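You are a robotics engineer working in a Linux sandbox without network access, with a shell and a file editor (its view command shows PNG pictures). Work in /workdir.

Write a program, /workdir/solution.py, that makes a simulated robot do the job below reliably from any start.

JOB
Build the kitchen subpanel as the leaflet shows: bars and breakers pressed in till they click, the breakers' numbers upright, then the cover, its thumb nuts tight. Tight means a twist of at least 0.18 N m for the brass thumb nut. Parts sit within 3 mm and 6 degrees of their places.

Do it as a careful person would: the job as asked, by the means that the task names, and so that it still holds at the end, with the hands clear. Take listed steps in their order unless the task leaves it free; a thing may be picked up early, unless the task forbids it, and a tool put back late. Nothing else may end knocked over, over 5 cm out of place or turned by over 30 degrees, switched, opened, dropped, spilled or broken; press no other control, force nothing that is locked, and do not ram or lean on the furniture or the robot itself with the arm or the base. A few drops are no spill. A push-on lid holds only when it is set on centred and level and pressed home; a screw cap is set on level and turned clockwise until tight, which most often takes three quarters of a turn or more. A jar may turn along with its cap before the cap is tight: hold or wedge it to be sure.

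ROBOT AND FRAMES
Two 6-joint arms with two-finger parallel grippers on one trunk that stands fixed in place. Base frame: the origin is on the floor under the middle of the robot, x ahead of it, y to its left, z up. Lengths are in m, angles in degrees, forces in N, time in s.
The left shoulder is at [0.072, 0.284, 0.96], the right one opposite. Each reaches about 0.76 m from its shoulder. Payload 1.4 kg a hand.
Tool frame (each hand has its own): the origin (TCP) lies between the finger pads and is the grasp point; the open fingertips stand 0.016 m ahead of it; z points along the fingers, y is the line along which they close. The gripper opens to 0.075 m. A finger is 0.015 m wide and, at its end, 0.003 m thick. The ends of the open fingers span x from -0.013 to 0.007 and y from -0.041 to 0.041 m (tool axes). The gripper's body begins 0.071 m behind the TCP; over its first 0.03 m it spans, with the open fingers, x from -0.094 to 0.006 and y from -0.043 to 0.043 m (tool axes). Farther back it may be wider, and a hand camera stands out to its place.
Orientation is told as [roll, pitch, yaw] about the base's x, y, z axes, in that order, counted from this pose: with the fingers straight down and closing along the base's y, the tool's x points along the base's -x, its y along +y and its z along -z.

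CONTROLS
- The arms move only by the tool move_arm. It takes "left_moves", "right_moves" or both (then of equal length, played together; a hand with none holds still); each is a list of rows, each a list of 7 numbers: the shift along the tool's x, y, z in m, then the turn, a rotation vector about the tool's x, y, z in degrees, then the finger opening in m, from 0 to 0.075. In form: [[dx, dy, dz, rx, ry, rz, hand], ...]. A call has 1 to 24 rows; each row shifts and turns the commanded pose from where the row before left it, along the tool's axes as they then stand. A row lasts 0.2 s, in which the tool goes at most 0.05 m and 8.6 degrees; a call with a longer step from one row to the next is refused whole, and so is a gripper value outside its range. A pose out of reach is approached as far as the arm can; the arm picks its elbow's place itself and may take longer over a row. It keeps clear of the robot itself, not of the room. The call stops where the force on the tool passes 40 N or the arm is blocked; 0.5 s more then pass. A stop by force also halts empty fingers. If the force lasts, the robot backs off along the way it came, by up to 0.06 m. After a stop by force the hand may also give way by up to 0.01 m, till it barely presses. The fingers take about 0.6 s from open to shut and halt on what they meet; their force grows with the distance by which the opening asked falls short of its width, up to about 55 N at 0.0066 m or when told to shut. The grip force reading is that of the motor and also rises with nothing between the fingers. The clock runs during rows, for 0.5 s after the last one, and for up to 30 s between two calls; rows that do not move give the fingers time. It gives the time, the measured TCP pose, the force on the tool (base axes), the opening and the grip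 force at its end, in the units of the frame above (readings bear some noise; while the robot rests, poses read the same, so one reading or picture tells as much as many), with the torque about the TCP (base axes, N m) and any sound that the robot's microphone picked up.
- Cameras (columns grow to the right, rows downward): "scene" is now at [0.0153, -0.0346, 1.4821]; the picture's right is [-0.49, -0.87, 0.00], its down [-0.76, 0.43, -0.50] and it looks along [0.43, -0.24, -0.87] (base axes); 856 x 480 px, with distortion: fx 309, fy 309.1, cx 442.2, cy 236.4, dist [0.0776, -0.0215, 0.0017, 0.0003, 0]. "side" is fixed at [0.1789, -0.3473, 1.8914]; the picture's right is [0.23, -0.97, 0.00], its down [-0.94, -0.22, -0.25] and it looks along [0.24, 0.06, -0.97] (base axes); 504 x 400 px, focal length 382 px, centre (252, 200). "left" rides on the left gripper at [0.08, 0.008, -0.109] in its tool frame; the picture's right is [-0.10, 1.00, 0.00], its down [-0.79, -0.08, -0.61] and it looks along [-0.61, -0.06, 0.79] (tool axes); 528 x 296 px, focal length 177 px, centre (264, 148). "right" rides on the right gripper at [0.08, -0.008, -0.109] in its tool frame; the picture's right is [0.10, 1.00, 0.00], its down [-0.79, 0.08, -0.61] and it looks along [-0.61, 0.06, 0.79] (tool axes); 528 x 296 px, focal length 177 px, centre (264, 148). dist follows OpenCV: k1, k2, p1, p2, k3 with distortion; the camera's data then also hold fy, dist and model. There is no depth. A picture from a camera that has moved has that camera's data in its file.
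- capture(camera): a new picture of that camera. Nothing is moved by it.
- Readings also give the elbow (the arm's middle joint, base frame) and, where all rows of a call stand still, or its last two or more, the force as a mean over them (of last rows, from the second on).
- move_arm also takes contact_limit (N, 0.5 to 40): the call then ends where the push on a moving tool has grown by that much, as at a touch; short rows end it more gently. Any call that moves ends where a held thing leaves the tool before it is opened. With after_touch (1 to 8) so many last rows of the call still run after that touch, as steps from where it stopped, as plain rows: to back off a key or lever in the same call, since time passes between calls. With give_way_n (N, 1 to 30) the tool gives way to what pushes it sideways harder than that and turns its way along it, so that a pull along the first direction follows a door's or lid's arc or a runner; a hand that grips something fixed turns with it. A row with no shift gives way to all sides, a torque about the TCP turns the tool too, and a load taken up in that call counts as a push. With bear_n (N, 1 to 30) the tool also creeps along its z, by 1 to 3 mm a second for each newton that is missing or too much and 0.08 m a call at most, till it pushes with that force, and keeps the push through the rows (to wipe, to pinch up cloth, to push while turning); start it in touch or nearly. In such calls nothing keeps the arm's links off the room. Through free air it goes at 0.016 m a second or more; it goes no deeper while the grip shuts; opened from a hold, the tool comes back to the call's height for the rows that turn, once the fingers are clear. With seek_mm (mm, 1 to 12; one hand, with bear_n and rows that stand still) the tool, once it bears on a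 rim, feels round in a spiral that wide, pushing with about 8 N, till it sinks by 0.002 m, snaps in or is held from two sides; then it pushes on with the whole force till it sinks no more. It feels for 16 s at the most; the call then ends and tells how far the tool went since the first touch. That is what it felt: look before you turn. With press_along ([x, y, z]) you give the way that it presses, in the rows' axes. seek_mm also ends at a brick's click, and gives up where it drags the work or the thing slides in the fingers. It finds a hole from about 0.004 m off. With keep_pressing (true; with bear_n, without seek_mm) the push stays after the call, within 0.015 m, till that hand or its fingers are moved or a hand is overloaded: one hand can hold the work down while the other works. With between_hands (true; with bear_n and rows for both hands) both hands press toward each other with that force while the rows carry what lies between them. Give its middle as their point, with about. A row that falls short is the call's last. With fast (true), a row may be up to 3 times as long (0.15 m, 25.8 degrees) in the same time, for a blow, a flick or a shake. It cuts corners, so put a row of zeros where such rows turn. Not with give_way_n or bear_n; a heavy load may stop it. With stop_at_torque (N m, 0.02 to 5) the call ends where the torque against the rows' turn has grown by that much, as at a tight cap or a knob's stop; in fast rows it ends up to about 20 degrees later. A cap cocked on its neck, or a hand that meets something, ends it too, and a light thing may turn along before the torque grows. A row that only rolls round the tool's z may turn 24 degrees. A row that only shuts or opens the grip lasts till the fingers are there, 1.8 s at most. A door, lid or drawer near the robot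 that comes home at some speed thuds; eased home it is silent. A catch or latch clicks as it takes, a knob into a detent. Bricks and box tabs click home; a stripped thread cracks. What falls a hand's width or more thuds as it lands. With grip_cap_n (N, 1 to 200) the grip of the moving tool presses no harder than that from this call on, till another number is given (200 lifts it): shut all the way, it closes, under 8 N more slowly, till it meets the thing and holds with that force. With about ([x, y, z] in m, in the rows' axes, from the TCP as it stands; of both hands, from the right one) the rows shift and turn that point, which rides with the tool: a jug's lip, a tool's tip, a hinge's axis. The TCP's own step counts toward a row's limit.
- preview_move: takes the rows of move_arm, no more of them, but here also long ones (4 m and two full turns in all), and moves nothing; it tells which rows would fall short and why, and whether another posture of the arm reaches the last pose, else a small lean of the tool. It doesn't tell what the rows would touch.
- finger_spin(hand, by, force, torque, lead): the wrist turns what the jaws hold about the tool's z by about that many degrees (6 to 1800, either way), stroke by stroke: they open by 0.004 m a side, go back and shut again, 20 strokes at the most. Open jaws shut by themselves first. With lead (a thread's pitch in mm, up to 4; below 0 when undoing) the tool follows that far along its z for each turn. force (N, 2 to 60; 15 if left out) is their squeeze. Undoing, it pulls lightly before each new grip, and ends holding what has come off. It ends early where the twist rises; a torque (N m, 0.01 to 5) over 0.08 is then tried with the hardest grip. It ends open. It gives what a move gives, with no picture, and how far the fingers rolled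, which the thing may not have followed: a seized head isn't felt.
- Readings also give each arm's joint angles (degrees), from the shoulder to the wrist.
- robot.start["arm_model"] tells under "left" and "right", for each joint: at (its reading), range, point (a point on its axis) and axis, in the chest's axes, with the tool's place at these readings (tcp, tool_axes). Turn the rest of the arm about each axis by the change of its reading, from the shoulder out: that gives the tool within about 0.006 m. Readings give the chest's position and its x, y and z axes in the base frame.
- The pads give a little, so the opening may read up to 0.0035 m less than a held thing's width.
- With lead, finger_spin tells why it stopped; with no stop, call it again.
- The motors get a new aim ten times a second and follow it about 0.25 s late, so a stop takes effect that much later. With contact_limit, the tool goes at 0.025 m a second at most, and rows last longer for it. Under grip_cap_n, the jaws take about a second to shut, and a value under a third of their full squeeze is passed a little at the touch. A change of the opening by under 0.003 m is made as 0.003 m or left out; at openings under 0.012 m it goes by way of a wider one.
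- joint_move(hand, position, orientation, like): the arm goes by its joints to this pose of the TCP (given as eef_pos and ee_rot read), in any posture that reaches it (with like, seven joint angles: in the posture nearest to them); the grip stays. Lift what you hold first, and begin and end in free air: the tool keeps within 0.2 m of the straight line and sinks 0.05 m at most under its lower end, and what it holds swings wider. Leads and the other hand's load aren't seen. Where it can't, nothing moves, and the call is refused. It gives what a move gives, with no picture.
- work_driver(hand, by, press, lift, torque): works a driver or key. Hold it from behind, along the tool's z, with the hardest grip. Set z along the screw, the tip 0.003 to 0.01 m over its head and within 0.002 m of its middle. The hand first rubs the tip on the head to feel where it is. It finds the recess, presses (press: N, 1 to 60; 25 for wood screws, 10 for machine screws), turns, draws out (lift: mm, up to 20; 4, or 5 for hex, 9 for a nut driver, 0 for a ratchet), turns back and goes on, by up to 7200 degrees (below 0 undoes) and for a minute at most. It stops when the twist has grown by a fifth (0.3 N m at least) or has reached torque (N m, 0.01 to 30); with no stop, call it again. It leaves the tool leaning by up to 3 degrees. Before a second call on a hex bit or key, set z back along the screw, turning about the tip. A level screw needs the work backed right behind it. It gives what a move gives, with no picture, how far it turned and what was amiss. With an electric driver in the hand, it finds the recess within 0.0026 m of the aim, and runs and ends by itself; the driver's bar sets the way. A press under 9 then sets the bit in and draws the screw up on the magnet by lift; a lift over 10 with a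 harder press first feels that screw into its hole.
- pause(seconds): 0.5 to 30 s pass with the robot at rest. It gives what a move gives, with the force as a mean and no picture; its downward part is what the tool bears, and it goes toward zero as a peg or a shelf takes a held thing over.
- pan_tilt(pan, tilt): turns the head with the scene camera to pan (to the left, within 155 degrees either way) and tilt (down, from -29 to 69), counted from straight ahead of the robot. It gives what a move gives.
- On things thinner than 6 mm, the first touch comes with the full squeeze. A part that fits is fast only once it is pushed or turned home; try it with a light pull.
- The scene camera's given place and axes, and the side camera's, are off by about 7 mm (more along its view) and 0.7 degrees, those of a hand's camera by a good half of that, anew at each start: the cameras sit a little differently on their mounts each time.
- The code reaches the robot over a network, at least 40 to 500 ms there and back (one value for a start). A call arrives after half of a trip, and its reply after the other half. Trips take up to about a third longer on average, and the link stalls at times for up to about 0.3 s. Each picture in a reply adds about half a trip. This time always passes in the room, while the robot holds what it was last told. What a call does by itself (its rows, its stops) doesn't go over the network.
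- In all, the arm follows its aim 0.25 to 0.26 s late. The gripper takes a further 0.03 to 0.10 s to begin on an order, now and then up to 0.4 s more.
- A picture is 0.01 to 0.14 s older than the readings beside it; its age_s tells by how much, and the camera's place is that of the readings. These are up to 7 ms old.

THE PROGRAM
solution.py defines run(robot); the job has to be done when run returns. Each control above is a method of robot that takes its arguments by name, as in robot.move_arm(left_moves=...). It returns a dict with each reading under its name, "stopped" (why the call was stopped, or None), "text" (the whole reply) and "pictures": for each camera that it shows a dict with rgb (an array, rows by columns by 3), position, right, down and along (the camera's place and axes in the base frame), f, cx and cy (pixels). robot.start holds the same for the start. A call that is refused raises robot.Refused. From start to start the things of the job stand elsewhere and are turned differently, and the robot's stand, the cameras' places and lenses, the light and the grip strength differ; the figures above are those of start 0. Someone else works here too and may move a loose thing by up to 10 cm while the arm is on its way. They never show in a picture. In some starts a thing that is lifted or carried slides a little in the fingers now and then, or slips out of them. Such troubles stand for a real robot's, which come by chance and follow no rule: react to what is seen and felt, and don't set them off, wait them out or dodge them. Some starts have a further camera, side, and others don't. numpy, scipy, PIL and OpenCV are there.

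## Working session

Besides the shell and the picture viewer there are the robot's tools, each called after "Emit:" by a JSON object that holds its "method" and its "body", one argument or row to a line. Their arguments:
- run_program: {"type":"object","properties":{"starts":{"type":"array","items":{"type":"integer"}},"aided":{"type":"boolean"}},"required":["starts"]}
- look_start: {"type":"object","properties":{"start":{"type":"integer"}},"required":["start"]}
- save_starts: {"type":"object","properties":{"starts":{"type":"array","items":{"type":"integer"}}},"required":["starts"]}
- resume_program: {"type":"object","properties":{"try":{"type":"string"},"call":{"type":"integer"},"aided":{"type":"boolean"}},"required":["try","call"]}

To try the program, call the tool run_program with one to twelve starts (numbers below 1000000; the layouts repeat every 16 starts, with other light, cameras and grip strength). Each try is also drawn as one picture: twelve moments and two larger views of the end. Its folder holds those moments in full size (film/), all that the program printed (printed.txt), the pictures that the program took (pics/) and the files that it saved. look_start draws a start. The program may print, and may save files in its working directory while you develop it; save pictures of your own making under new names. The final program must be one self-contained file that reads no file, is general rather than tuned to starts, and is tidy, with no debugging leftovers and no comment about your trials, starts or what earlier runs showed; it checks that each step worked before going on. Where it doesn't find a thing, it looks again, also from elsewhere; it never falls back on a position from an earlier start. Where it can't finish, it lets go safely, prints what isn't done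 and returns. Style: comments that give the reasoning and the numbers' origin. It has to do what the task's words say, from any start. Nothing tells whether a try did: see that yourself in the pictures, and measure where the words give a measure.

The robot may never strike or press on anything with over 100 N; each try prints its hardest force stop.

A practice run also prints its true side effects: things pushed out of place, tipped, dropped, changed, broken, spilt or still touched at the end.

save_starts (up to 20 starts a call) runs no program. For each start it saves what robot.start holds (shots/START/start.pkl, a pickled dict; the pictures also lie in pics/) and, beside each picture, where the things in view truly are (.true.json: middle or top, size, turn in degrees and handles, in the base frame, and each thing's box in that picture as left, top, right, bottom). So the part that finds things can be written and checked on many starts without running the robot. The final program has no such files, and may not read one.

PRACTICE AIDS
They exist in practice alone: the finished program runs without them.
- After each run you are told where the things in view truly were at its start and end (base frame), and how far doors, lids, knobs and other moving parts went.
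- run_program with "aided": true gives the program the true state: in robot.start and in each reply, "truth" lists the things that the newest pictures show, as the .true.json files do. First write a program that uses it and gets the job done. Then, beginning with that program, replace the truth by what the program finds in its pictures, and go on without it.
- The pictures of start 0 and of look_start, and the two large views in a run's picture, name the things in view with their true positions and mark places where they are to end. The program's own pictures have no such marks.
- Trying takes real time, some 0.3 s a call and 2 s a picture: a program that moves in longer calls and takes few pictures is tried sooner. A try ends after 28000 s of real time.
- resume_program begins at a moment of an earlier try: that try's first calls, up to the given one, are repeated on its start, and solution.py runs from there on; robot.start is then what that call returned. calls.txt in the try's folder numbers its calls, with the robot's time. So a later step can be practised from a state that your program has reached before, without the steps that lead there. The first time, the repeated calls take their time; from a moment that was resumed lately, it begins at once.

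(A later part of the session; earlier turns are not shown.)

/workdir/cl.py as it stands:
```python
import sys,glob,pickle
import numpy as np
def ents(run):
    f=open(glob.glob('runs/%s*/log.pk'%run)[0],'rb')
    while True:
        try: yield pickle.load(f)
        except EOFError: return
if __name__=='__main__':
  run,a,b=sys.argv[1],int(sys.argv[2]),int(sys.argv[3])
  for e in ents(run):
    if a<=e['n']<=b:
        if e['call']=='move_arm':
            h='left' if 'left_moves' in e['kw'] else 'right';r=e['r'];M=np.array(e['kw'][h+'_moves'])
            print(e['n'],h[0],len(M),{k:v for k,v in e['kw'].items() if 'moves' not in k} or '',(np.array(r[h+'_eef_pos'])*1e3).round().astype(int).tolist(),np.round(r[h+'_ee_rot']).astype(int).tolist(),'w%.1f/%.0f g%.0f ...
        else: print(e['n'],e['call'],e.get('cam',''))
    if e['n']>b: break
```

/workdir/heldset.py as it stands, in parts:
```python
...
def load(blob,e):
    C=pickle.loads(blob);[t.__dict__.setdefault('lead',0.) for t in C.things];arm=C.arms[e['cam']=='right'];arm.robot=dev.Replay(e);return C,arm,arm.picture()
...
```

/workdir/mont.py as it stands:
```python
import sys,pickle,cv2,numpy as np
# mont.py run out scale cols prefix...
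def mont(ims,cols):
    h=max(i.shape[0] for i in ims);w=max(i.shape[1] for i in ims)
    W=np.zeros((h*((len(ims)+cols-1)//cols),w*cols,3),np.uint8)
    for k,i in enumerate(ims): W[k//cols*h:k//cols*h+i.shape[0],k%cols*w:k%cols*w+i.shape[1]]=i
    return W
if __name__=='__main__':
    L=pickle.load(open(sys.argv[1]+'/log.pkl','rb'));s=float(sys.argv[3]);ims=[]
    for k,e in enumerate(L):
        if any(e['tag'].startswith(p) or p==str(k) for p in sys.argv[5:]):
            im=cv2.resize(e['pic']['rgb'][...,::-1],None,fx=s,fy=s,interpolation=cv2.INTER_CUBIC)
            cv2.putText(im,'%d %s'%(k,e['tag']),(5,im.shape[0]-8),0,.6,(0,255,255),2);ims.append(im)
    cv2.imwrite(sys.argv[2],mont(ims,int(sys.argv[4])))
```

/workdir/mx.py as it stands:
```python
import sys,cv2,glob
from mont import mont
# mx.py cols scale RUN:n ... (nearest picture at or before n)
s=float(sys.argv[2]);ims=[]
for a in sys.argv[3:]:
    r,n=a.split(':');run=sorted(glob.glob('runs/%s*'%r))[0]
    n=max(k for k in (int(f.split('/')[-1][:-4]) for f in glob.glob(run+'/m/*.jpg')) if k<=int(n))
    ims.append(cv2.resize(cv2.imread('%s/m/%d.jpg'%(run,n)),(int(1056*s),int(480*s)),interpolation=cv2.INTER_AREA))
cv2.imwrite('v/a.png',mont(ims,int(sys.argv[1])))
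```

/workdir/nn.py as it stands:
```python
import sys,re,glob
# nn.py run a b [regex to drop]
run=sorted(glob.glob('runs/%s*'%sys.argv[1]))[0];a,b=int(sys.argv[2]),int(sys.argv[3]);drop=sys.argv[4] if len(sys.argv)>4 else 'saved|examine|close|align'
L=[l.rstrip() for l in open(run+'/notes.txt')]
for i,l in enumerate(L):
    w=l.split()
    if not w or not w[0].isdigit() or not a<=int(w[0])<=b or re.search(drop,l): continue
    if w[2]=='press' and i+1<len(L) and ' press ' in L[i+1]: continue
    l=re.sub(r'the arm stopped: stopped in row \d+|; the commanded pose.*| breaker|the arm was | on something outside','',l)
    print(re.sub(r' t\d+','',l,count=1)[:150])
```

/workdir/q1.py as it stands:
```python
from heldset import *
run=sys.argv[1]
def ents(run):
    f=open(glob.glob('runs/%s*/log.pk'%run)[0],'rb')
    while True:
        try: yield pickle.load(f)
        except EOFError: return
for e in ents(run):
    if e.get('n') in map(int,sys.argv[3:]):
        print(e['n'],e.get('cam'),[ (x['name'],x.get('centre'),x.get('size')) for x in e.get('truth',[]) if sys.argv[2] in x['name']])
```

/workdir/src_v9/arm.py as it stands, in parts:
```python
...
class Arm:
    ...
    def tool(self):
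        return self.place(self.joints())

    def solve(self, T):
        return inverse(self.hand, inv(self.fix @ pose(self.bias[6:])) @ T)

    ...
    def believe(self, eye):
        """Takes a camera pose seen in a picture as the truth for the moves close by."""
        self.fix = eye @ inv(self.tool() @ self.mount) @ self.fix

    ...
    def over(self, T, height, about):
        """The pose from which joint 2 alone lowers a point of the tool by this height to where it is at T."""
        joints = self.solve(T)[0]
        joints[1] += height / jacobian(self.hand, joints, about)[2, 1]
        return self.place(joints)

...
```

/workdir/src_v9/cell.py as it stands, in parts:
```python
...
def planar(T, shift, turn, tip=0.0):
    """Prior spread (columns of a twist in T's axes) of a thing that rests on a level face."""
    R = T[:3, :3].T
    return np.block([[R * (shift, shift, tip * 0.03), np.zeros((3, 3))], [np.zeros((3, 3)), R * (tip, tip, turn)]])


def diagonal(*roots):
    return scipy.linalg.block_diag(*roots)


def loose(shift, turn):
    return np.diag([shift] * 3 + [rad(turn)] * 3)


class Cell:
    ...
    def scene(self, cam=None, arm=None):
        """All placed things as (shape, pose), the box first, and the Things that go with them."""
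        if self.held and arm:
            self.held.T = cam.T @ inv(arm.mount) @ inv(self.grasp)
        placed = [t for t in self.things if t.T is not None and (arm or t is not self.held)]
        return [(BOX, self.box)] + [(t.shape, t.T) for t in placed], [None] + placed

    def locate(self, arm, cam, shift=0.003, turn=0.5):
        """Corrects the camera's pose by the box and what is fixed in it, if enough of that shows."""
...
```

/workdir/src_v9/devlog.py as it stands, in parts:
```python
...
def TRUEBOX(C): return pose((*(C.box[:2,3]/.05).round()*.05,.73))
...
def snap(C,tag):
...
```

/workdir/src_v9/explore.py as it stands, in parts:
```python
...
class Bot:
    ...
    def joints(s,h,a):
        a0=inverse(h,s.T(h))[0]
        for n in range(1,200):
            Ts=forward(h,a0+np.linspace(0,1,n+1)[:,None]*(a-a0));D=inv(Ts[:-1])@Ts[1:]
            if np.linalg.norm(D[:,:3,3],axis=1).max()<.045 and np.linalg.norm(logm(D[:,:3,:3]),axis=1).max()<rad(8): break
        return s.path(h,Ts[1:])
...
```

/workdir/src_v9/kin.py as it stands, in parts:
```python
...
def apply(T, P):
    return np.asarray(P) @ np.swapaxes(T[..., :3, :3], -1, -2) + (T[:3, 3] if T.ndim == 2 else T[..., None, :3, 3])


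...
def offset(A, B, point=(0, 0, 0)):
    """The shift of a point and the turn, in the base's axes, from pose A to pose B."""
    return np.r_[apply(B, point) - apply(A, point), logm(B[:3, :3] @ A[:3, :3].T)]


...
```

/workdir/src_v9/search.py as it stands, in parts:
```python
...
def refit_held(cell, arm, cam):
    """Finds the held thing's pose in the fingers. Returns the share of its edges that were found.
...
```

```bash
cd /workdir; cat > mkw.py <<'E'
"""watch snapshots of a batch with their pictures -> data/w_<kind>_<start>.pk (first two of each carry and every 3rd after)"""
from heldset import *
from cl import ents
pre=sys.argv[1]
for run in sorted(glob.glob('runs/%s*'%pre)):
    r=run[5:];S={};f=open(run+'/snap.pk','rb')
    while True:
        try: n,tag,b=pickle.load(f)
        except Exception: break
        if tag=='watch': S[n]=b
    out={}
    for e in ents(r):
        if e['call']=='capture' and e['n'] in S:
            C=pickle.loads(S[e['n']]);k=C.held.name.split()[-1]
            if k in sys.argv[2:] and e.get('truth'): out.setdefault(k,[]).append((S[e['n']],e))
    for k,v in out.items():
        v=v[::len(v)//24+1];pickle.dump(v,open('data/w_%s_%s.pk'%(k,r[-2:]),'wb'));print(r,k,len(v),end='; ')
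E
python mkw.py 041 nut cover breaker bar; du -sh data; df -h /workdir | tail -1
cat > tw.py <<'E'
"""errors of the held part's believed pose in the box, along and across the line of sight"""
from heldset import *
def go(kind,variant,starts=None,verbose=True):
    allr=[]
    for f in sorted(glob.glob('data/w_%s_*.pk'%kind)):
        if starts and f[-5:-3] not in starts: continue
        groups={}
        for blob,e in pickle.load(open(f,'rb')):
            C,arm,cam=load(blob,e);t=C.held;p=apply(inv(C.box),apply(arm.tool()@inv(C.grasp),t.kind.middle))
            if abs(p[0])>.11 or abs(p[1])>.16 or p[2]>.125: continue
            variant(C,arm,cam,e)
            m=apply(arm.tool()@inv(C.grasp),t.kind.middle)
            c=[apply(C.box@inv(TRUEBOX(C)),x['centre']) for x in e['truth'] if t.name.split()[0] in x['name'] and 'centre' in x]
            d=min([x-m for x in c],key=np.linalg.norm)*1e3 if c else np.full(3,99)
            if np.linalg.norm(d)>15: continue
            s=m-cam.T[:3,3];s/=np.linalg.norm(s);r=np.cross(s,(0,0,1));r/=np.linalg.norm(r);u=np.cross(r,s)
            groups.setdefault((t.name[:2],arm.hand[0],round(p[0]/.07),round(p[1]/.05)),[]).append((d@s,d@r,d@u,-np.degrees(np.arcsin(s[2])),C.slid,*d))
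        o=''
        for k,v in groups.items():
            v=np.array(v);allr+=list(v);o+=' %s%s%d%+d e%.0f%s'%(*k,v[:,3].mean(),fmt(np.median(v[:,:3],0)))+('s' if v[:,4].any() else '')
        if verbose: print(f[-5:-3],o)
    v=np.array(allr);print(kind,len(v),'mean',fmt(v[:,:3].mean(0)),'sd',fmt(v[:,:3].std(0)),'xyz mean',fmt(v[:,5:].mean(0)),'sd',fmt(v[:,5:].std(0)),'hor rms %.2f p95 %.1f'%(np.sqrt((v[:,5:7]**2).sum(1).mean()),np.percentile(np.hypot(v[:,5],v[:,6]),95)))
def base(C,arm,cam,e): refit_held(C,arm,cam);C.locate(arm,cam)
if __name__=='__main__':
    for k in sys.argv[1:]: go(k,base,verbose=k in('nut','cover'))
E
time python tw.py nut cover breaker bar
```

```text
041_start32 bar 16; 041_start32 breaker 19; 041_start32 cover 9; 041_start32 nut 12; 041_start33 bar 14; 041_start33 breaker 20; 041_start33 cover 4; 041_start33 nut 22; 041_start34 bar 14; 041_start34 breaker 18; 041_start34 cover 7; 041_start34 nut 15; 041_start36 bar 16; 041_start36 breaker 20; 041_start36 cover 18; 041_start36 nut 17; 041_start37 bar 17; 041_start37 breaker 24; 041_start37 cover 7; 041_start37 nut 21; 041_start38 breaker 23; 041_start38 bar 16; 041_start39 bar 22; 041_start39 breaker 18; 041_start42 bar 11; 041_start42 breaker 20; 041_start42 cover 15; 041_start42 nut 7; 041_start43 breaker 3; 041_start43 bar 22; 041_start44 bar 21; 041_start44 breaker 19; 041_start44 cover 13; 041_start44 nut 21; 041_start45 bar 15; 041_start45 breaker 22; 041_start45 cover 7; 041_start45 nut 21; 041_start47 bar 12; 041_start47 breaker 19; 041_start47 cover 8; 041_start47 nut 22; 940M	data
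/dev/vda        252G  6.6G   75G   9% /
Still running in the background as job /tmp/bash_jobs.1000/46e6c89c60b3 (pid 4575).
```

```bash
sleep 60; cat /tmp/bash_jobs.1000/46e6c89c60b3/stdout | tail -32
```

```text
041_start32 bar 16; 041_start32 breaker 19; 041_start32 cover 9; 041_start32 nut 12; 041_start33 bar 14; 041_start33 breaker 20; 041_start33 cover 4; 041_start33 nut 22; 041_start34 bar 14; 041_start34 breaker 18; 041_start34 cover 7; 041_start34 nut 15; 041_start36 bar 16; 041_start36 breaker 20; 041_start36 cover 18; 041_start36 nut 17; 041_start37 bar 17; 041_start37 breaker 24; 041_start37 cover 7; 041_start37 nut 21; 041_start38 breaker 23; 041_start38 bar 16; 041_start39 bar 22; 041_start39 breaker 18; 041_start42 bar 11; 041_start42 breaker 20; 041_start42 cover 15; 041_start42 nut 7; 041_start43 breaker 3; 041_start43 bar 22; 041_start44 bar 21; 041_start44 breaker 19; 041_start44 cover 13; 041_start44 nut 21; 041_start45 bar 15; 041_start45 breaker 22; 041_start45 cover 7; 041_start45 nut 21; 041_start47 bar 12; 041_start47 breaker 19; 041_start47 cover 8; 041_start47 nut 22; 940M	data
/dev/vda        252G  6.6G   75G   9% /
32  thr1+3 e14[-1.9 0.2 -0.1] thr1-3 e24[-2.5 -0.5 -0.0]
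33  thl1+3 e20[0.6 0.3 0.3] thl-1+3 e52[0.6 0.2 -1.0] thr-1-3 e86[-2.3 -0.6 -0.5]
34  thl1+3 e24[2.1 0.3 0.7] thl-1+3 e55[-2.0 0.6 -0.7]s thr-1-3 e56[0.3 0.4 -0.3]
36  thl1+3 e22[-6.8 -0.7 1.0] thr1-3 e84[0.9 -0.0 -0.4]
37  thl1+3 e85[-4.9 -0.4 -0.0]s thr1-3 e86[-4.0 1.1 0.1] thr-1-3 e65[-6.4 -0.1 -0.7]s
42  thl1+3 e14[-3.8 0.8 0.0]
44  thl1+3 e85[-3.7 0.8 -0.0]s thl-1+3 e55[0.4 -0.5 -0.7] thr-1-3 e56[-2.0 -0.2 -0.8]
45  thr1-3 e20[-2.6 -1.0 0.0] thl-1+3 e52[1.6 -0.3 0.5]
47  thl1+3 e26[-0.5 -1.2 1.7] thr1-3 e17[1.6 -0.5 0.4] thl-1+3 e58[-4.2 0.2 -0.4]
nut 130 mean [-2.2 -0.1 0.0] sd [3.0 0.6 0.7] xyz mean [-0.8 0.0 1.5] sd [2.3 1.5 2.2] hor rms 2.81 p95 6.0
32  cor0+0 e50[1.1 0.2 -0.3]
33  col0+0 e26[0.9 -0.3 -0.7]
34  col0+0 e30[1.0 -0.2 -0.6]
36  cor0+0 e69[0.2 -8.2 -3.0]s
37  col0+0 e32[0.9 0.0 -0.2]
42  cor0+0 e60[0.9 -0.0 0.3]
44  col0+0 e30[1.4 -0.3 -0.4]
45  col0+0 e44[0.2 -0.4 0.1]
47  cor0+0 e68[0.2 0.2 0.3]
cover 82 mean [0.7 -1.4 -0.6] sd [0.6 3.1 1.4] xyz mean [0.4 1.1 -0.8] sd [0.3 3.5 0.5] hor rms 3.72 p95 9.3
breaker 152 mean [-1.6 0.3 -0.3] sd [0.9 0.4 0.5] xyz mean [-1.4 -0.3 0.8] sd [0.9 0.4 0.5] hor rms 1.74 p95 2.5
bar 157 mean [-0.4 0.1 -0.2] sd [1.0 0.4 0.4] xyz mean [-0.0 -0.3 0.2] sd [0.5 0.6 0.9] hor rms 0.78 p95 1.3
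```

```bash
cd /workdir; cat > tw2.py <<'E'
from tw import *
def anchored(C,arm,cam,e): C.grasp=C.anchor;C.slid=0;C.locate(arm,cam)
def loc(C,arm,cam,shift=.003,turn=.5,cs=.0012):
    shapes,things=C.scene(cam,arm);k=[i for i,t in enumerate(things) if t is not None and t.name=='cover']
    fit=Fit(cam,shapes,[i for i,t in enumerate(things) if t is None or t.home],k,diagonal(loose(shift,turn),planar(things[k[0]].T,cs,rad(.4))),BENCH)
    arm.believe(cam.T);return fit
def free(C,arm,cam,e): C.grasp=C.anchor;C.slid=0;f=loc(C,arm,cam);X.append(f.x[6:]*[1e3,1e3,1e3,57,57,57])
X=[]
go('nut',globals()[sys.argv[1]])
E
(python tw2.py anchored > o1 2>&1 & python tw2.py free > o2 2>&1; wait); cat o1 o2
```

```text
32  thr1+3 e14[-1.9 0.2 -0.1] thr1-3 e24[-2.5 -0.4 0.7]
33  thl1+3 e20[0.8 0.5 -0.8] thl-1+3 e53[0.7 0.1 1.0] thr-1-3 e85[-2.6 -2.9 -2.4]
34  thl1+3 e24[2.1 0.2 1.3] thl-1+3 e54[0.9 0.9 -1.9] thr-1-3 e55[0.3 -0.0 -2.2]
36  thl1+3 e21[-6.8 -0.6 0.8] thr1-3 e84[1.3 -0.2 -0.4]
37  thl1+3 e85[2.1 -1.5 -1.1] thr1-3 e85[-3.8 2.0 -1.8] thr-1-3 e64[0.1 -0.1 -2.6]
42  thl1+3 e14[-3.8 0.7 0.5]
44  thl1+3 e85[2.7 0.1 -0.9] thl-1+3 e55[0.6 -0.5 -0.7] thr-1-3 e56[-1.7 -0.2 -1.7]
45  thr1-3 e19[-2.6 -1.0 -1.8] thl-1+3 e52[1.7 -0.3 0.6]
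47  thl1+3 e26[-0.5 -1.2 1.1] thr1-3 e18[1.7 -0.4 0.7] thl-1+3 e58[-4.2 0.3 0.4]
nut 130 mean [-1.1 -0.2 -0.4] sd [3.0 0.9 1.3] xyz mean [-0.8 0.2 0.3] sd [2.3 1.6 1.9] hor rms 2.96 p95 6.2
32  thr1+3 e14[-1.9 0.4 -0.2] thr1-3 e24[-2.7 -0.5 0.4]
33  thl1+3 e20[1.1 0.5 -1.2] thl-1+3 e53[-0.1 0.1 1.3] thr-1-3 e84[-3.3 -2.8 -1.8]
34  thl1+3 e24[2.8 0.5 0.9] thl-1+3 e54[-0.1 0.3 -2.0] thr-1-3 e55[-1.0 -0.4 -1.9]
36  thl1+3 e21[-5.3 0.7 0.2] thr1-3 e84[0.3 0.1 -0.3]
37  thl1+3 e85[3.0 -1.2 -1.2] thr1-3 e85[-2.2 1.5 -1.8] thr-1-3 e64[-0.9 0.0 -2.5]
42  thl1+3 e14[-3.8 0.7 0.2]
44  thl1+3 e84[3.2 -0.2 -0.5] thl-1+3 e55[0.2 -0.1 -0.6] thr-1-3 e56[-1.8 -0.1 -2.0]
45  thr1-3 e20[-2.2 -1.0 -1.7] thl-1+3 e52[1.3 -0.2 0.6]
47  thl1+3 e26[1.2 -0.0 0.3] thr1-3 e17[1.5 0.5 0.4] thl-1+3 e58[-4.0 0.1 0.7]
nut 130 mean [-1.0 0.0 -0.5] sd [2.7 0.8 1.2] xyz mean [-0.8 -0.2 0.1] sd [2.1 1.4 1.8] hor rms 2.68 p95 5.2
```

```bash
cd /workdir; cat src/kin.py | sed -n 1,116p; grep -l seek sol_*.py src/lab.py src/explore.py; python cl.py 041_start36 1524 1548 | cut -c1-100
```

```text
import contextlib
import functools

import numpy as np
import cv2
import scipy.linalg
from scipy.spatial.transform import Rotation

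rad = np.radians


def rot(axis, angle):
    """Rotation matrix (or a stack of them) about axis 0, 1 or 2."""
    angle = np.asarray(angle, float)
    R = np.zeros(angle.shape + (3, 3))
    i, j = (axis + 1) % 3, (axis + 2) % 3
    R[..., axis, axis] = 1
    R[..., i, i] = R[..., j, j] = np.cos(angle)
    R[..., j, i] = np.sin(angle)
    R[..., i, j] = -np.sin(angle)
    return R


def pose(p=(0, 0, 0), R=None):
    p = np.asarray(p, float)
    R = np.eye(3) if R is None else np.asarray(R, float)
    T = np.zeros(np.broadcast_shapes(p.shape[:-1], R.shape[:-2]) + (4, 4))
    T[..., :3, :3], T[..., :3, 3], T[..., 3, 3] = R, p, 1
    return T


def inv(T):
    Rt = np.swapaxes(T[..., :3, :3], -1, -2)
    return pose(-(Rt @ T[..., :3, 3:])[..., 0], Rt)


def apply(T, P):
    return np.asarray(P) @ np.swapaxes(T[..., :3, :3], -1, -2) + (T[:3, 3] if T.ndim == 2 else T[..., None, :3, 3])


def expm(v):
    return cv2.Rodrigues(np.asarray(v, float))[0]


def logm(R):
    return Rotation.from_matrix(R).as_rotvec()


def twist(v):
    return pose(v[:3], expm(v[3:6]))


DOWN = np.diag([-1.0, 1.0, -1.0])
BASE = {"left": np.array([0.06, 0.3, 0.96]), "right": np.array([0.06, -0.3, 0.96])}
SHOULDER, UPPER, FORE, WRIST, HAND, CRANK = 0.02, 0.264, (0.245, 0.06), 0.074, 0.1663, 0.044
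AXES = (2, 1, 1, 1, 0, 2)
LOW = rad([-148, -88, -88, -178, -88, -118])
HIGH = rad([148, 118, 85, -2, 88, 118])


def chain(hand, a):
    """Frames of the six joints and of the tool."""
    a = np.asarray(a, float)
    T, out = np.eye(4), []
    for k, p in enumerate([BASE[hand], (SHOULDER, 0, 0), (0, 0, UPPER), (FORE[0], 0, FORE[1]), (0, 0, -WRIST), (0, 0, 0)]):
        T = T @ pose(p, rot(AXES[k], a[..., k]))
        out.append(T)
    return out + [T @ pose((-CRANK, 0, -HAND), DOWN)]


def forward(hand, a):
    return chain(hand, a)[-1]


def jacobian(hand, a, point=(0, 0, 0)):
    """The shift of a point (tool frame) and the turn, in the base's axes, per radian of each joint."""
    frames = chain(hand, a)
    tip = (frames[-1][..., :3, :3] @ np.asarray(point, float)[..., None])[..., 0] + frames[-1][..., :3, 3]
    return np.stack([np.concatenate([np.cross(F[..., :3, k], tip - F[..., :3, 3]), F[..., :3, k]], -1) for F, k in zip(frames, AXES)], -1)


def offset(A, B, point=(0, 0, 0)):
    """The shift of a point and the turn, in the base's axes, from pose A to pose B."""
    return np.r_[apply(B, point) - apply(A, point), logm(B[:3, :3] @ A[:3, :3].T)]


def inverse(hand, T):
    """Joint angles for tool poses, and the reach left over in m (below 0: out of reach)."""
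    R = T[..., :3, :3] @ DOWN
    W = T[..., :3, 3] + R @ np.array([CRANK, 0, HAND]) - BASE[hand]
    a1 = np.arctan2(W[..., 1], W[..., 0])
    M = rot(2, -a1) @ R
    a5 = -np.arcsin(np.clip(M[..., 1, 2], -1, 1))
    phi = np.arctan2(M[..., 0, 2], M[..., 2, 2])
    a6 = np.arctan2(M[..., 1, 0], M[..., 1, 1])
    r = np.hypot(W[..., 0], W[..., 1]) - SHOULDER + WRIST * np.sin(phi)
    z = W[..., 2] + WRIST * np.cos(phi)
    fore, d = np.hypot(*FORE), np.hypot(r, z)
    bend = np.arccos(np.clip((d * d - UPPER ** 2 - fore ** 2) / (2 * UPPER * fore), -1, 1))
    a2 = np.arctan2(r, z) - np.arctan2(fore * np.sin(bend), UPPER + fore * np.cos(bend))
    a3 = bend - np.arctan2(*FORE)
    return np.stack([a1, a2, a3, phi - a2 - a3, a5, a6], -1), UPPER + fore - d


def tool_pose(reply, hand):
    R = Rotation.from_euler("xyz", reply[hand + "_ee_rot"], degrees=True).as_matrix() @ DOWN
    return pose(reply[hand + "_eef_pos"], R)


def reading(reply, hand):
    """The joint angles in a reply. Angles come rounded to 0.1 degree and the place to 0.1 mm, so all are weighed together."""
    q, s = reply[hand + "_joint angles"], 1 if hand == "right" else -1
    q = rad([s * q[0], q[1], q[3] - 90, q[4] - 90, -s * (q[5] - 90), -s * q[6]])
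    weights = np.repeat([rad(0.1) / 0.0001, 1], 3)
    J = jacobian(hand, q) * weights[:, None]
    return q + np.linalg.solve(J.T @ J + np.eye(6), J.T @ (offset(forward(hand, q), tool_pose(reply, hand)) * weights))
1524 capture left
1525 l 2  [632, 86, 834] [0, -34, -15] w24.4/0 g53 F [-7, 3, -2]  
1526 l 2  [633, 85, 835] [-1, -35, -14] w24.4/0 g53 F [5, -2, -1]  
1527 l 2  [633, 85, 835] [-1, -35, -14] w24.4/0 g53 F [0, -1, -1]  
1528 l 2  [634, 85, 838] [-1, -35, -14] w24.4/0 g53 F [-3, 2, -1]  
1529 capture left
1530 l 2  [636, 84, 839] [0, -36, -14] w24.4/0 g53 F [-6, 2, -2]  
1531 l 2  [637, 85, 839] [0, -36, -15] w24.4/0 g52 F [-4, 2, -1]  
1532 l 2  [637, 84, 841] [0, -36, -15] w24.4/0 g53 F [4, -1, -1]  
1533 l 2  [637, 85, 841] [0, -36, -15] w24.4/0 g53 F [5, -2, 1]  
1534 capture left
1535 l 1  [648, 90, 832] [-1, -34, -13] w24.4/0 g53 F [0, 0, -1]  
1536 l 2  [646, 87, 838] [-2, -34, -13] w24.4/0 g53 F [-3, 0, 1]  
1537 l 2  [646, 86, 838] [-3, -34, -13] w24.4/0 g53 F [-2, 1, -1]  
1538 l 2  [650, 84, 845] [-3, -35, -13] w24.4/0 g53 F [-3, 1, 0]  
1539 l 2  [642, 88, 820] [-2, -32, -14] w24.4/0 g53 F [1, -1, 0]  
1540 capture left
1541 l 2  [664, 106, 817] [-2, -36, -11] w24.8/0 g54 F [-4, 1, 1]  
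1542 l 2  [651, 91, 822] [-2, -34, -13] w24.8/0 g53 F [-2, 1, 0]  
1543 l 2  [654, 88, 838] [-2, -35, -13] w24.8/0 g53 F [-1, 1, 1]  
1544 l 2  [651, 90, 828] [-2, -34, -13] w24.8/0 g53 F [-1, 1, 1]  
1545 l 2  [651, 90, 828] [-1, -34, -14] w24.8/0 g53 F [-1, 0, 1]  
1546 capture left
1547 l 3  [649, 92, 809] [-1, -33, -14] w24.8/0 g53 F [6, -2, 2]  
1548 l 6  [653, 91, 808] [-1, -34, -13] w24.8/0 g53 F [-3, 1, 5]  
```

```bash
cd /workdir; cat >> heldset.py <<'E'
def snaps(run):
    S={};f=open(glob.glob('runs/%s*/snap.pk'%run)[0],'rb')
    while True:
        try: n,tag,b=pickle.load(f);S[n]=b
        except Exception: return S
E
cat > t1.py <<'E'
from heldset import *
S=snaps('041_start36')
for n in (1425,1445,1505,1524,1529,1534,1540,1546):
    C=pickle.loads(S[n]);arm=C.arms[0];top=up(C.box@LEAFLET[13][1]@KINDS['thumb nut'].turns[11],.014)
    q,sp=arm.solve(top@C.grasp);h=arm.over(top@C.grasp,.01,C.foot)
    print(n,'spare %.1f'%(sp*1e3),fmt(np.degrees(q),0),fmt(np.degrees(arm.joints()),0),mmd(offset(top@C.grasp,h,C.foot)),'fix',fmt(six(arm.fix)),fmt(np.degrees(arm.bias[:6])),fmt(arm.bias[6:]*1e3))
E
python t1.py
```

```text
1425 spare 16.6 [-21 66 -47 -53 4 5] [-21 63 -43 -57 2 5] [2.4 -0.9 10.0 -0.3 -0.9 0.0] fix [-7.6 -1.4 4.8 -0.2 0.5 -0.1] [0.2 0.5 -0.1 -1.3 0.1 -0.3] [-3.4 -12.1 4.1]
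1445 spare 16.7 [-21 66 -47 -53 4 5] [-21 64 -44 -56 2 5] [2.4 -0.9 10.0 -0.4 -0.9 0.0] fix [-7.7 0.2 4.5 -0.1 0.5 -0.2] [0.1 0.5 -0.0 -1.3 0.1 -0.2] [-2.8 -11.6 4.4]
1505 spare 13.8 [-21 67 -50 -51 4 5] [-21 66 -49 -51 4 6] [2.4 -0.9 10.0 -0.4 -0.9 0.0] fix [-5.8 0.9 2.9 -0.1 0.4 -0.3] [-0.0 0.7 0.1 -1.4 0.0 -0.1] [-1.7 -10.4 5.5]
1524 spare 10.4 [-21 69 -53 -49 4 5] [-21 66 -48 -53 4 5] [3.0 -1.0 10.0 -0.4 -0.9 0.0] fix [-5.7 1.2 2.2 -0.0 0.3 -0.2] [-0.0 0.7 0.1 -1.4 0.0 -0.1] [-1.6 -10.3 5.7]
1529 spare 10.5 [-21 69 -53 -49 4 5] [-21 66 -49 -52 3 6] [4.3 -1.0 9.9 -0.4 -0.9 0.1] fix [-4.7 0.3 2.5 -0.1 0.3 -0.1] [-0.0 0.7 0.1 -1.4 0.0 -0.1] [-1.5 -10.2 5.7]
1534 spare 6.8 [-21 71 -58 -47 4 6] [-21 66 -49 -53 3 4] [8.0 -1.2 9.7 -0.4 -1.0 0.1] fix [-6.8 1.2 2.6 -0.1 0.3 -0.2] [-0.0 0.7 0.1 -1.4 0.0 -0.1] [-1.5 -10.2 5.7]
1540 spare -2.7 [-21 81 -76 -38 3 5] [-20 80 -74 -39 1 5] [16.7 -0.7 8.6 -0.6 -1.1 0.4] fix [-9.8 0.4 1.8 -0.1 0.2 -0.1] [-0.0 0.7 0.1 -1.4 0.0 -0.1] [-1.5 -10.2 5.8]
1546 spare -27.1 [-20 82 -76 -39 3 6] [-20 80 -75 -40 3 5] [28.2 5.8 4.0 -1.2 -1.5 1.2] fix [-10.5 0.0 -3.8 0.0 -0.5 0.0] [-0.0 0.7 0.3 -1.5 0.0 -0.1] [-1.4 -10.3 6.3]
```

```bash
cd /workdir; python nn.py 041_start37 1287 1320 'saved|next|fingertip' | cut -c1-135; python cl.py 041_start37 1292 1312 | cut -c1-100;  python q1.py 041_start37 nut 1299 1302 1307 1312 | grep -v None| cut -c1-260; python nn.py 041_start37 1081 1094 | cut -c1-150; python mx.py 2 0.5 041_start37:1299 041_start37:1302 041_start37:1307 041_start37:1312; ls runs/041_start37/m | awk -F. '$1>1286 && $1<1313' | tr '\n' ' '
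```

```text
1287 nut height [0.0 0.0 0.0] 0.74 1481 0.70 T[-0.0 0.0 -0.5]
1287 plan thumb nut U[322 -100]-ly0/0-U
1291 examine thumb nut [1.49 1.48] [0.80 0.79] [559] 0 True [2 1 0 0 0 0] lead 0.25
1291 close  69 0.53 [-0.4 -0.2 -0.1] [0.0 0.3 -0.6]
1296 gripped [-1.1 -1.1 -0.9 0.1 0.4 0.3] w 24.1 of 26.0, open 46 [0 0 20]
1297 carry to 1 0.0
1299 watch [11.3 -4.4 29.7 -2.0 -4.1 -0.0] held 0.76 [-0.8 0.2 -0.4 0.0 -0.1 0.0]  1686 0.74 T[153.2 4.0 -35.8]
1302 watch [0.7 -0.5 0.9 -0.9 -0.3 -0.1] held 0.77 [-0.8 0.2 -0.5 0.0 -0.3 0.0]  1562 0.73 T[160.1 1.6 -25.5]
1302 aligned [4.1 -1.8 11.0 -1.4 -1.6 -0.1]
1305 down [-1.8 0.5 -0.1 -0.5 0.7 -0.1] [-1.9 0.5 -0.2 -0.5 0.7 -0.1] [-1.7 0.4 1.2 -0.5 0.7 -0.1]
1307 watch [-0.6 -0.1 4.2 -0.6 0.5 0.2] held 0.74 [-0.7 0.0 -0.5 -0.0 -0.5 0.0]  1401 0.70 T[164.5 -0.0 -10.3]
1312 nut height [0.0 -0.0 -1.6] 0.15 683 0.81 T[164.0 0.0 -0.5]
1314 SETBACK thumb nut no nut between the fingers
1319 nut height [-0.0 0.0 0.4] 0.16 716 0.80 T[164.0 0.0 -0.5]
1292 l 1  [314, -117, 810] [-5, 1, 15] w47.2/46 g0 F [-2, 4, 0]  
1293 l 3  [316, -112, 774] [-5, 0, 15] w47.2/46 g0 F [0, 0, 1]  
1294 l 2  [317, -112, 771] [-5, 0, 15] w47.2/46 g0 F [-2, 2, 0]  
1295 l 3  [318, -114, 756] [-5, 1, 14] w47.2/46 g0 F [-4, 4, 2]  
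1296 l 1  [319, -115, 756] [-5, 1, 14] w24.1/0 g57 F [-4, 3, 2]  
1297 l 2  [319, -115, 782] [-5, 1, 14] w24.1/0 g56 F [1, 0, -2]  
1298 l 9  [480, 123, 854] [-7, -6, 15] w24.1/0 g56 F [1, -1, 2]  
1299 capture left
1300 l 2  [473, 124, 843] [-6, -4, 15] w24.1/0 g56 F [-6, 3, 0]  
1301 l 2  [473, 125, 842] [-6, -4, 15] w24.1/0 g56 F [-1, 1, 0]  
1302 capture left
1303 l 4  [468, 126, 827] [-5, -2, 15] w24.1/0 g56 F [-1, 0, 0]  
1304 l 3  [468, 126, 826] [-5, -2, 15] w24.1/0 g56 F [-1, 0, 2]  
1305 l 1  [468, 126, 828] [-5, -2, 15] w24.1/0 g56 F [0, 0, -1]  
1306 l 2  [469, 124, 826] [-5, -2, 15] w24.1/0 g56 F [4, -1, 4]  
1307 capture left
1308 l 1  [468, 125, 818] [-4, -2, 15] w39.2/39 g0 F [0, 0, 1]  
1309 l 6  [471, 126, 883] [-5, -2, 16] w39.2/39 g0 F [2, 0, -2]  
1310 l 1  [472, 125, 884] [-5, -2, 15] w44.3/44 g0 F [3, -1, -1]  
1311 l 11  [468, 128, 879] [-4, 9, 95] w44.3/44 g0 F [-2, 0, -1]  
1312 capture left
1299 left [('brass thumb nut', [0.632, 0.132, 0.801], [0.026, 0.026, 0.015]), ('brass thumb nut', [0.551, -0.214, 0.738], [0.026, 0.026, 0.015]), ('brass thumb nut', [0.632, -0.132, 0.801], [0.026, 0.026, 0.015])]
1302 left [('brass thumb nut', [0.632, 0.132, 0.801], [0.026, 0.026, 0.015]), ('brass thumb nut', [0.551, -0.214, 0.738], [0.026, 0.026, 0.015]), ('brass thumb nut', [0.632, -0.132, 0.801], [0.026, 0.026, 0.015])]
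1307 left [('brass thumb nut', [0.632, 0.132, 0.801], [0.026, 0.026, 0.015]), ('brass thumb nut', [0.551, -0.214, 0.738], [0.026, 0.026, 0.015]), ('brass thumb nut', [0.632, -0.132, 0.801], [0.026, 0.026, 0.015])]
1312 left [('brass thumb nut', [0.632, 0.132, 0.801], [0.026, 0.026, 0.015]), ('brass thumb nut', [0.551, -0.214, 0.738], [0.026, 0.026, 0.015]), ('brass thumb nut', [0.632, -0.132, 0.801], [0.026, 0.026, 0.015])]
1081 nut height [-0.0 0.1 5.4] 0.64 197 0.71 T[-0.0 0.0 5.5]
1084 stroke 25 False w 24.8 f 21 tz 0.12 [-14.2 19.9 -7.0 -3.8 -1.5 3.0] None
1088 stroke 25 False w 25.2 f 23 tz 0.10 [-13.7 13.9 -2.5 -2.7 -1.6 2.9] None
1089 SETBACK thumb nut left hand out of reach, approached as far as the arm can
1094 nut height [-0.0 0.1 7.6] 0.56 121 0.88 T[-0.0 0.0 5.5]
1287.jpg 1291.jpg 1299.jpg 1302.jpg 1307.jpg 1312.jpg 
```

View /workdir/v/a.png

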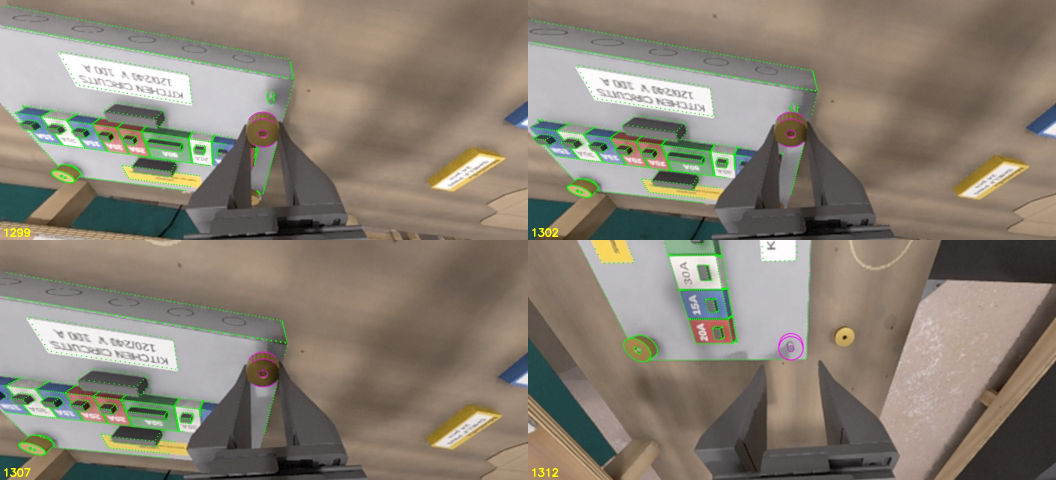

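```bash
cd /workdir; python nn.py 041_start37 1094 1130 | cut -c1-120 | head -5;python nn.py 041_start44 1139 1160 | cut -c1-120 | head -4; python nn.py 041_start44 1377 1445 | cut -c1-120; python nn.py 041_start32 1071 1090 | cut -c1-120; python cl.py 041_start37 1081 1090 | cut -c1-120; python cl.py 041_start44 1377 1392 | cut -c1-120; python mx.py 2 0.5 041_start37:1081 041_start37:1094
```

```text
1094 nut height [-0.0 0.1 7.6] 0.56 121 0.88 T[-0.0 0.0 5.5]
1097 stroke 25 False w 25.2 f 22 tz 0.12 [2.8 1.9 1.9 -0.5 0.2 0.4] None
1101 stroke 25 False w 24.8 f 21 tz 0.09 [0.7 0.7 3.6 -0.3 0.4 0.1] None
1105 stroke 25 False w 24.5 f 21 tz 0.07 [-8.2 5.6 -1.6 -1.4 -0.9 0.9] None
1109 stroke 25 False w 24.5 f 22 tz 0.10 [-5.2 5.0 -0.7 -1.2 -0.2 0.6] None
1139 nut height [-0.1 0.1 6.0] 0.76 181 0.86 T[0.0 0.0 5.5]
1142 stroke 25 False w 25.5 f 21 tz 0.10 [7.3 -0.7 4.4 -0.2 1.0 -0.4] None
1146 stroke 25 False w 24.5 f 25 tz 0.06 [-1.9 -0.1 -0.4 -0.1 -0.1 -0.2] None
1150 stroke 25 False w 24.5 f 20 tz 0.10 [2.6 -0.3 1.6 0.2 0.6 -0.4] None
1377 nut height [-0.1 0.2 6.6] 0.88 703 0.89 T[0.0 0.0 5.5]
1381 stroke 25 False w 24.8 f 26 tz 0.03 [2.1 -0.9 -0.2 0.0 0.0 -0.6] None
1387 stroke 25 False w 24.8 f 21 tz 0.04 [1.7 -1.0 1.6 -0.1 -0.2 -0.2] None
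1393 stroke 25 False w 24.5 f 21 tz 0.04 [1.4 -1.1 -0.2 -0.3 -0.1 -0.3] None
1399 stroke 25 False w 24.8 f 20 tz 0.08 [1.4 -0.7 -0.2 -0.2 0.2 -0.4] None
1405 stroke 25 False w 24.8 f 21 tz 0.04 [1.4 -0.5 0.1 -0.0 0.1 -0.5] None
1411 stroke 25 False w 25.2 f 22 tz 0.05 [2.0 -0.6 -0.6 0.0 0.2 -0.8] None
1417 stroke 25 False w 24.8 f 27 tz 0.05 [1.7 -0.9 0.7 0.2 -0.1 -0.6] None
1423 stroke 25 False w 24.8 f 21 tz 0.04 [2.2 -0.7 -0.4 -0.0 0.2 -0.4] None
1429 stroke 25 False w 24.5 f 21 tz 0.07 [1.1 -1.2 0.6 -0.1 -0.0 -0.2] None
1434 stroke 25 True w 24.8 f 22 tz -0.11 [1.2 -0.4 0.1 -15.4 -0.6 179.2] None
1438 stroke 200 True w 24.8 f 55 tz 0.00 [-0.8 0.5 3.0 1.2 -0.3 -18.9] None
1440 turned 2175 True
1443 nut height [-0.0 0.2 0.8] 0.94 700 0.88 T[0.0 0.0 -0.5]
1443 next thumb nut 1.5 0.0
1443 plan thumb nut U[323 -178]-ry0/0-U
1071 nut height [0.0 0.1 5.8] 0.57 254 0.75 T[-0.0 0.0 5.5]
1074 stroke 25 False w 24.4 f 27 tz 0.09 [0.6 -1.1 1.9 -0.1 0.2 -0.3] None
1078 stroke 25 False w 24.4 f 26 tz 0.12 [12.4 -6.3 6.8 1.2 1.8 -1.5] None
1082 stroke 25 False w 24.8 f 27 tz 0.03 [2.1 -1.0 2.6 0.2 0.3 -0.2] None
1086 stroke 25 False w 24.8 f 21 tz 0.11 [12.0 -5.9 7.2 0.9 1.9 -1.2] None
1090 stroke 25 False w 24.4 f 21 tz 0.10 [2.0 -1.1 2.2 0.0 0.5 -0.4] None
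1081 capture left
1082 l 4  [624, 122, 826] [-6, -45, 44] w44.3/44 g0 F [0, -1, 1]  
1083 l 1 {'grip_cap_n': 25} [625, 121, 822] [-6, -45, 43] w24.8/0 g21 F [-2, 0, 0]  
1084 l 17 {'stop_at_torque': 0.2} [653, 140, 851] [14, -49, -90] w24.8/0 g21 F [3, -1, 1]  
1085 l 1 {'grip_cap_n': 200} [641, 141, 842] [10, -49, -88] w43.9/44 g1 F [-12, 0, 0]  
1086 l 17  [628, 120, 829] [-6, -45, 44] w43.9/44 g0 F [-9, 5, 0]  
1087 l 1 {'grip_cap_n': 25} [628, 121, 828] [-6, -45, 44] w25.2/0 g22 F [2, 1, 2]  
1088 l 17 {'stop_at_torque': 0.2} [648, 136, 847] [13, -49, -90] w25.2/0 g23 F [-9, -2, 0]  
1089 l 1 {'grip_cap_n': 200} [644, 136, 844] [12, -49, -89] w44.3/44 g0 F [-4, 0, -1]  
1090 l 1  [644, 136, 844] [12, -49, -89] w44.3/44 g0 F [-3, 0, 0]  
1377 capture left
1378 l 5  [468, 131, 826] [-1, 8, 95] w44.4/44 g0 F [0, 0, 2]  
1379 l 1 {'grip_cap_n': 25} [468, 131, 824] [-1, 8, 95] w24.8/0 g21 F [1, 0, 2]  
1380 l 24 {'stop_at_torque': 0.2} [467, 128, 820] [0, 2, -81] w24.8/0 g27 F [5, -2, 2]  
1381 l 8 {'stop_at_torque': 0.2} [468, 130, 820] [2, 3, -139] w24.8/0 g26 F [5, -3, 1]  
1382 l 1 {'grip_cap_n': 200} [468, 130, 820] [2, 3, -140] w43.7/44 g0 F [3, -2, 0]  
1383 l 24  [468, 132, 819] [-3, 6, 37] w43.7/44 g0 F [3, -2, 0]  
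1384 l 8  [469, 129, 822] [0, 8, 95] w43.7/44 g0 F [6, -1, -2]  
1385 l 1 {'grip_cap_n': 25} [468, 129, 821] [0, 8, 95] w24.8/0 g21 F [-1, 0, -1]  
1386 l 24 {'stop_at_torque': 0.2} [466, 128, 817] [0, 2, -81] w24.8/0 g22 F [9, -4, 0]  
1387 l 8 {'stop_at_torque': 0.2} [467, 130, 818] [3, 3, -140] w24.8/0 g21 F [5, -4, 0]  
1388 l 1 {'grip_cap_n': 200} [467, 130, 818] [3, 3, -140] w43.7/44 g0 F [3, -2, -2]  
1389 l 24  [468, 132, 821] [-3, 6, 36] w43.7/44 g0 F [1, 0, 0]  
1390 l 8  [467, 130, 822] [-1, 8, 95] w43.7/44 g0 F [2, 0, -1]  
1391 l 1 {'grip_cap_n': 25} [468, 130, 823] [-1, 8, 95] w24.5/0 g21 F [2, 0, 0]  
1392 l 24 {'stop_at_torque': 0.2} [466, 128, 819] [0, 2, -81] w24.5/0 g21 F [6, -4, 0]  
```

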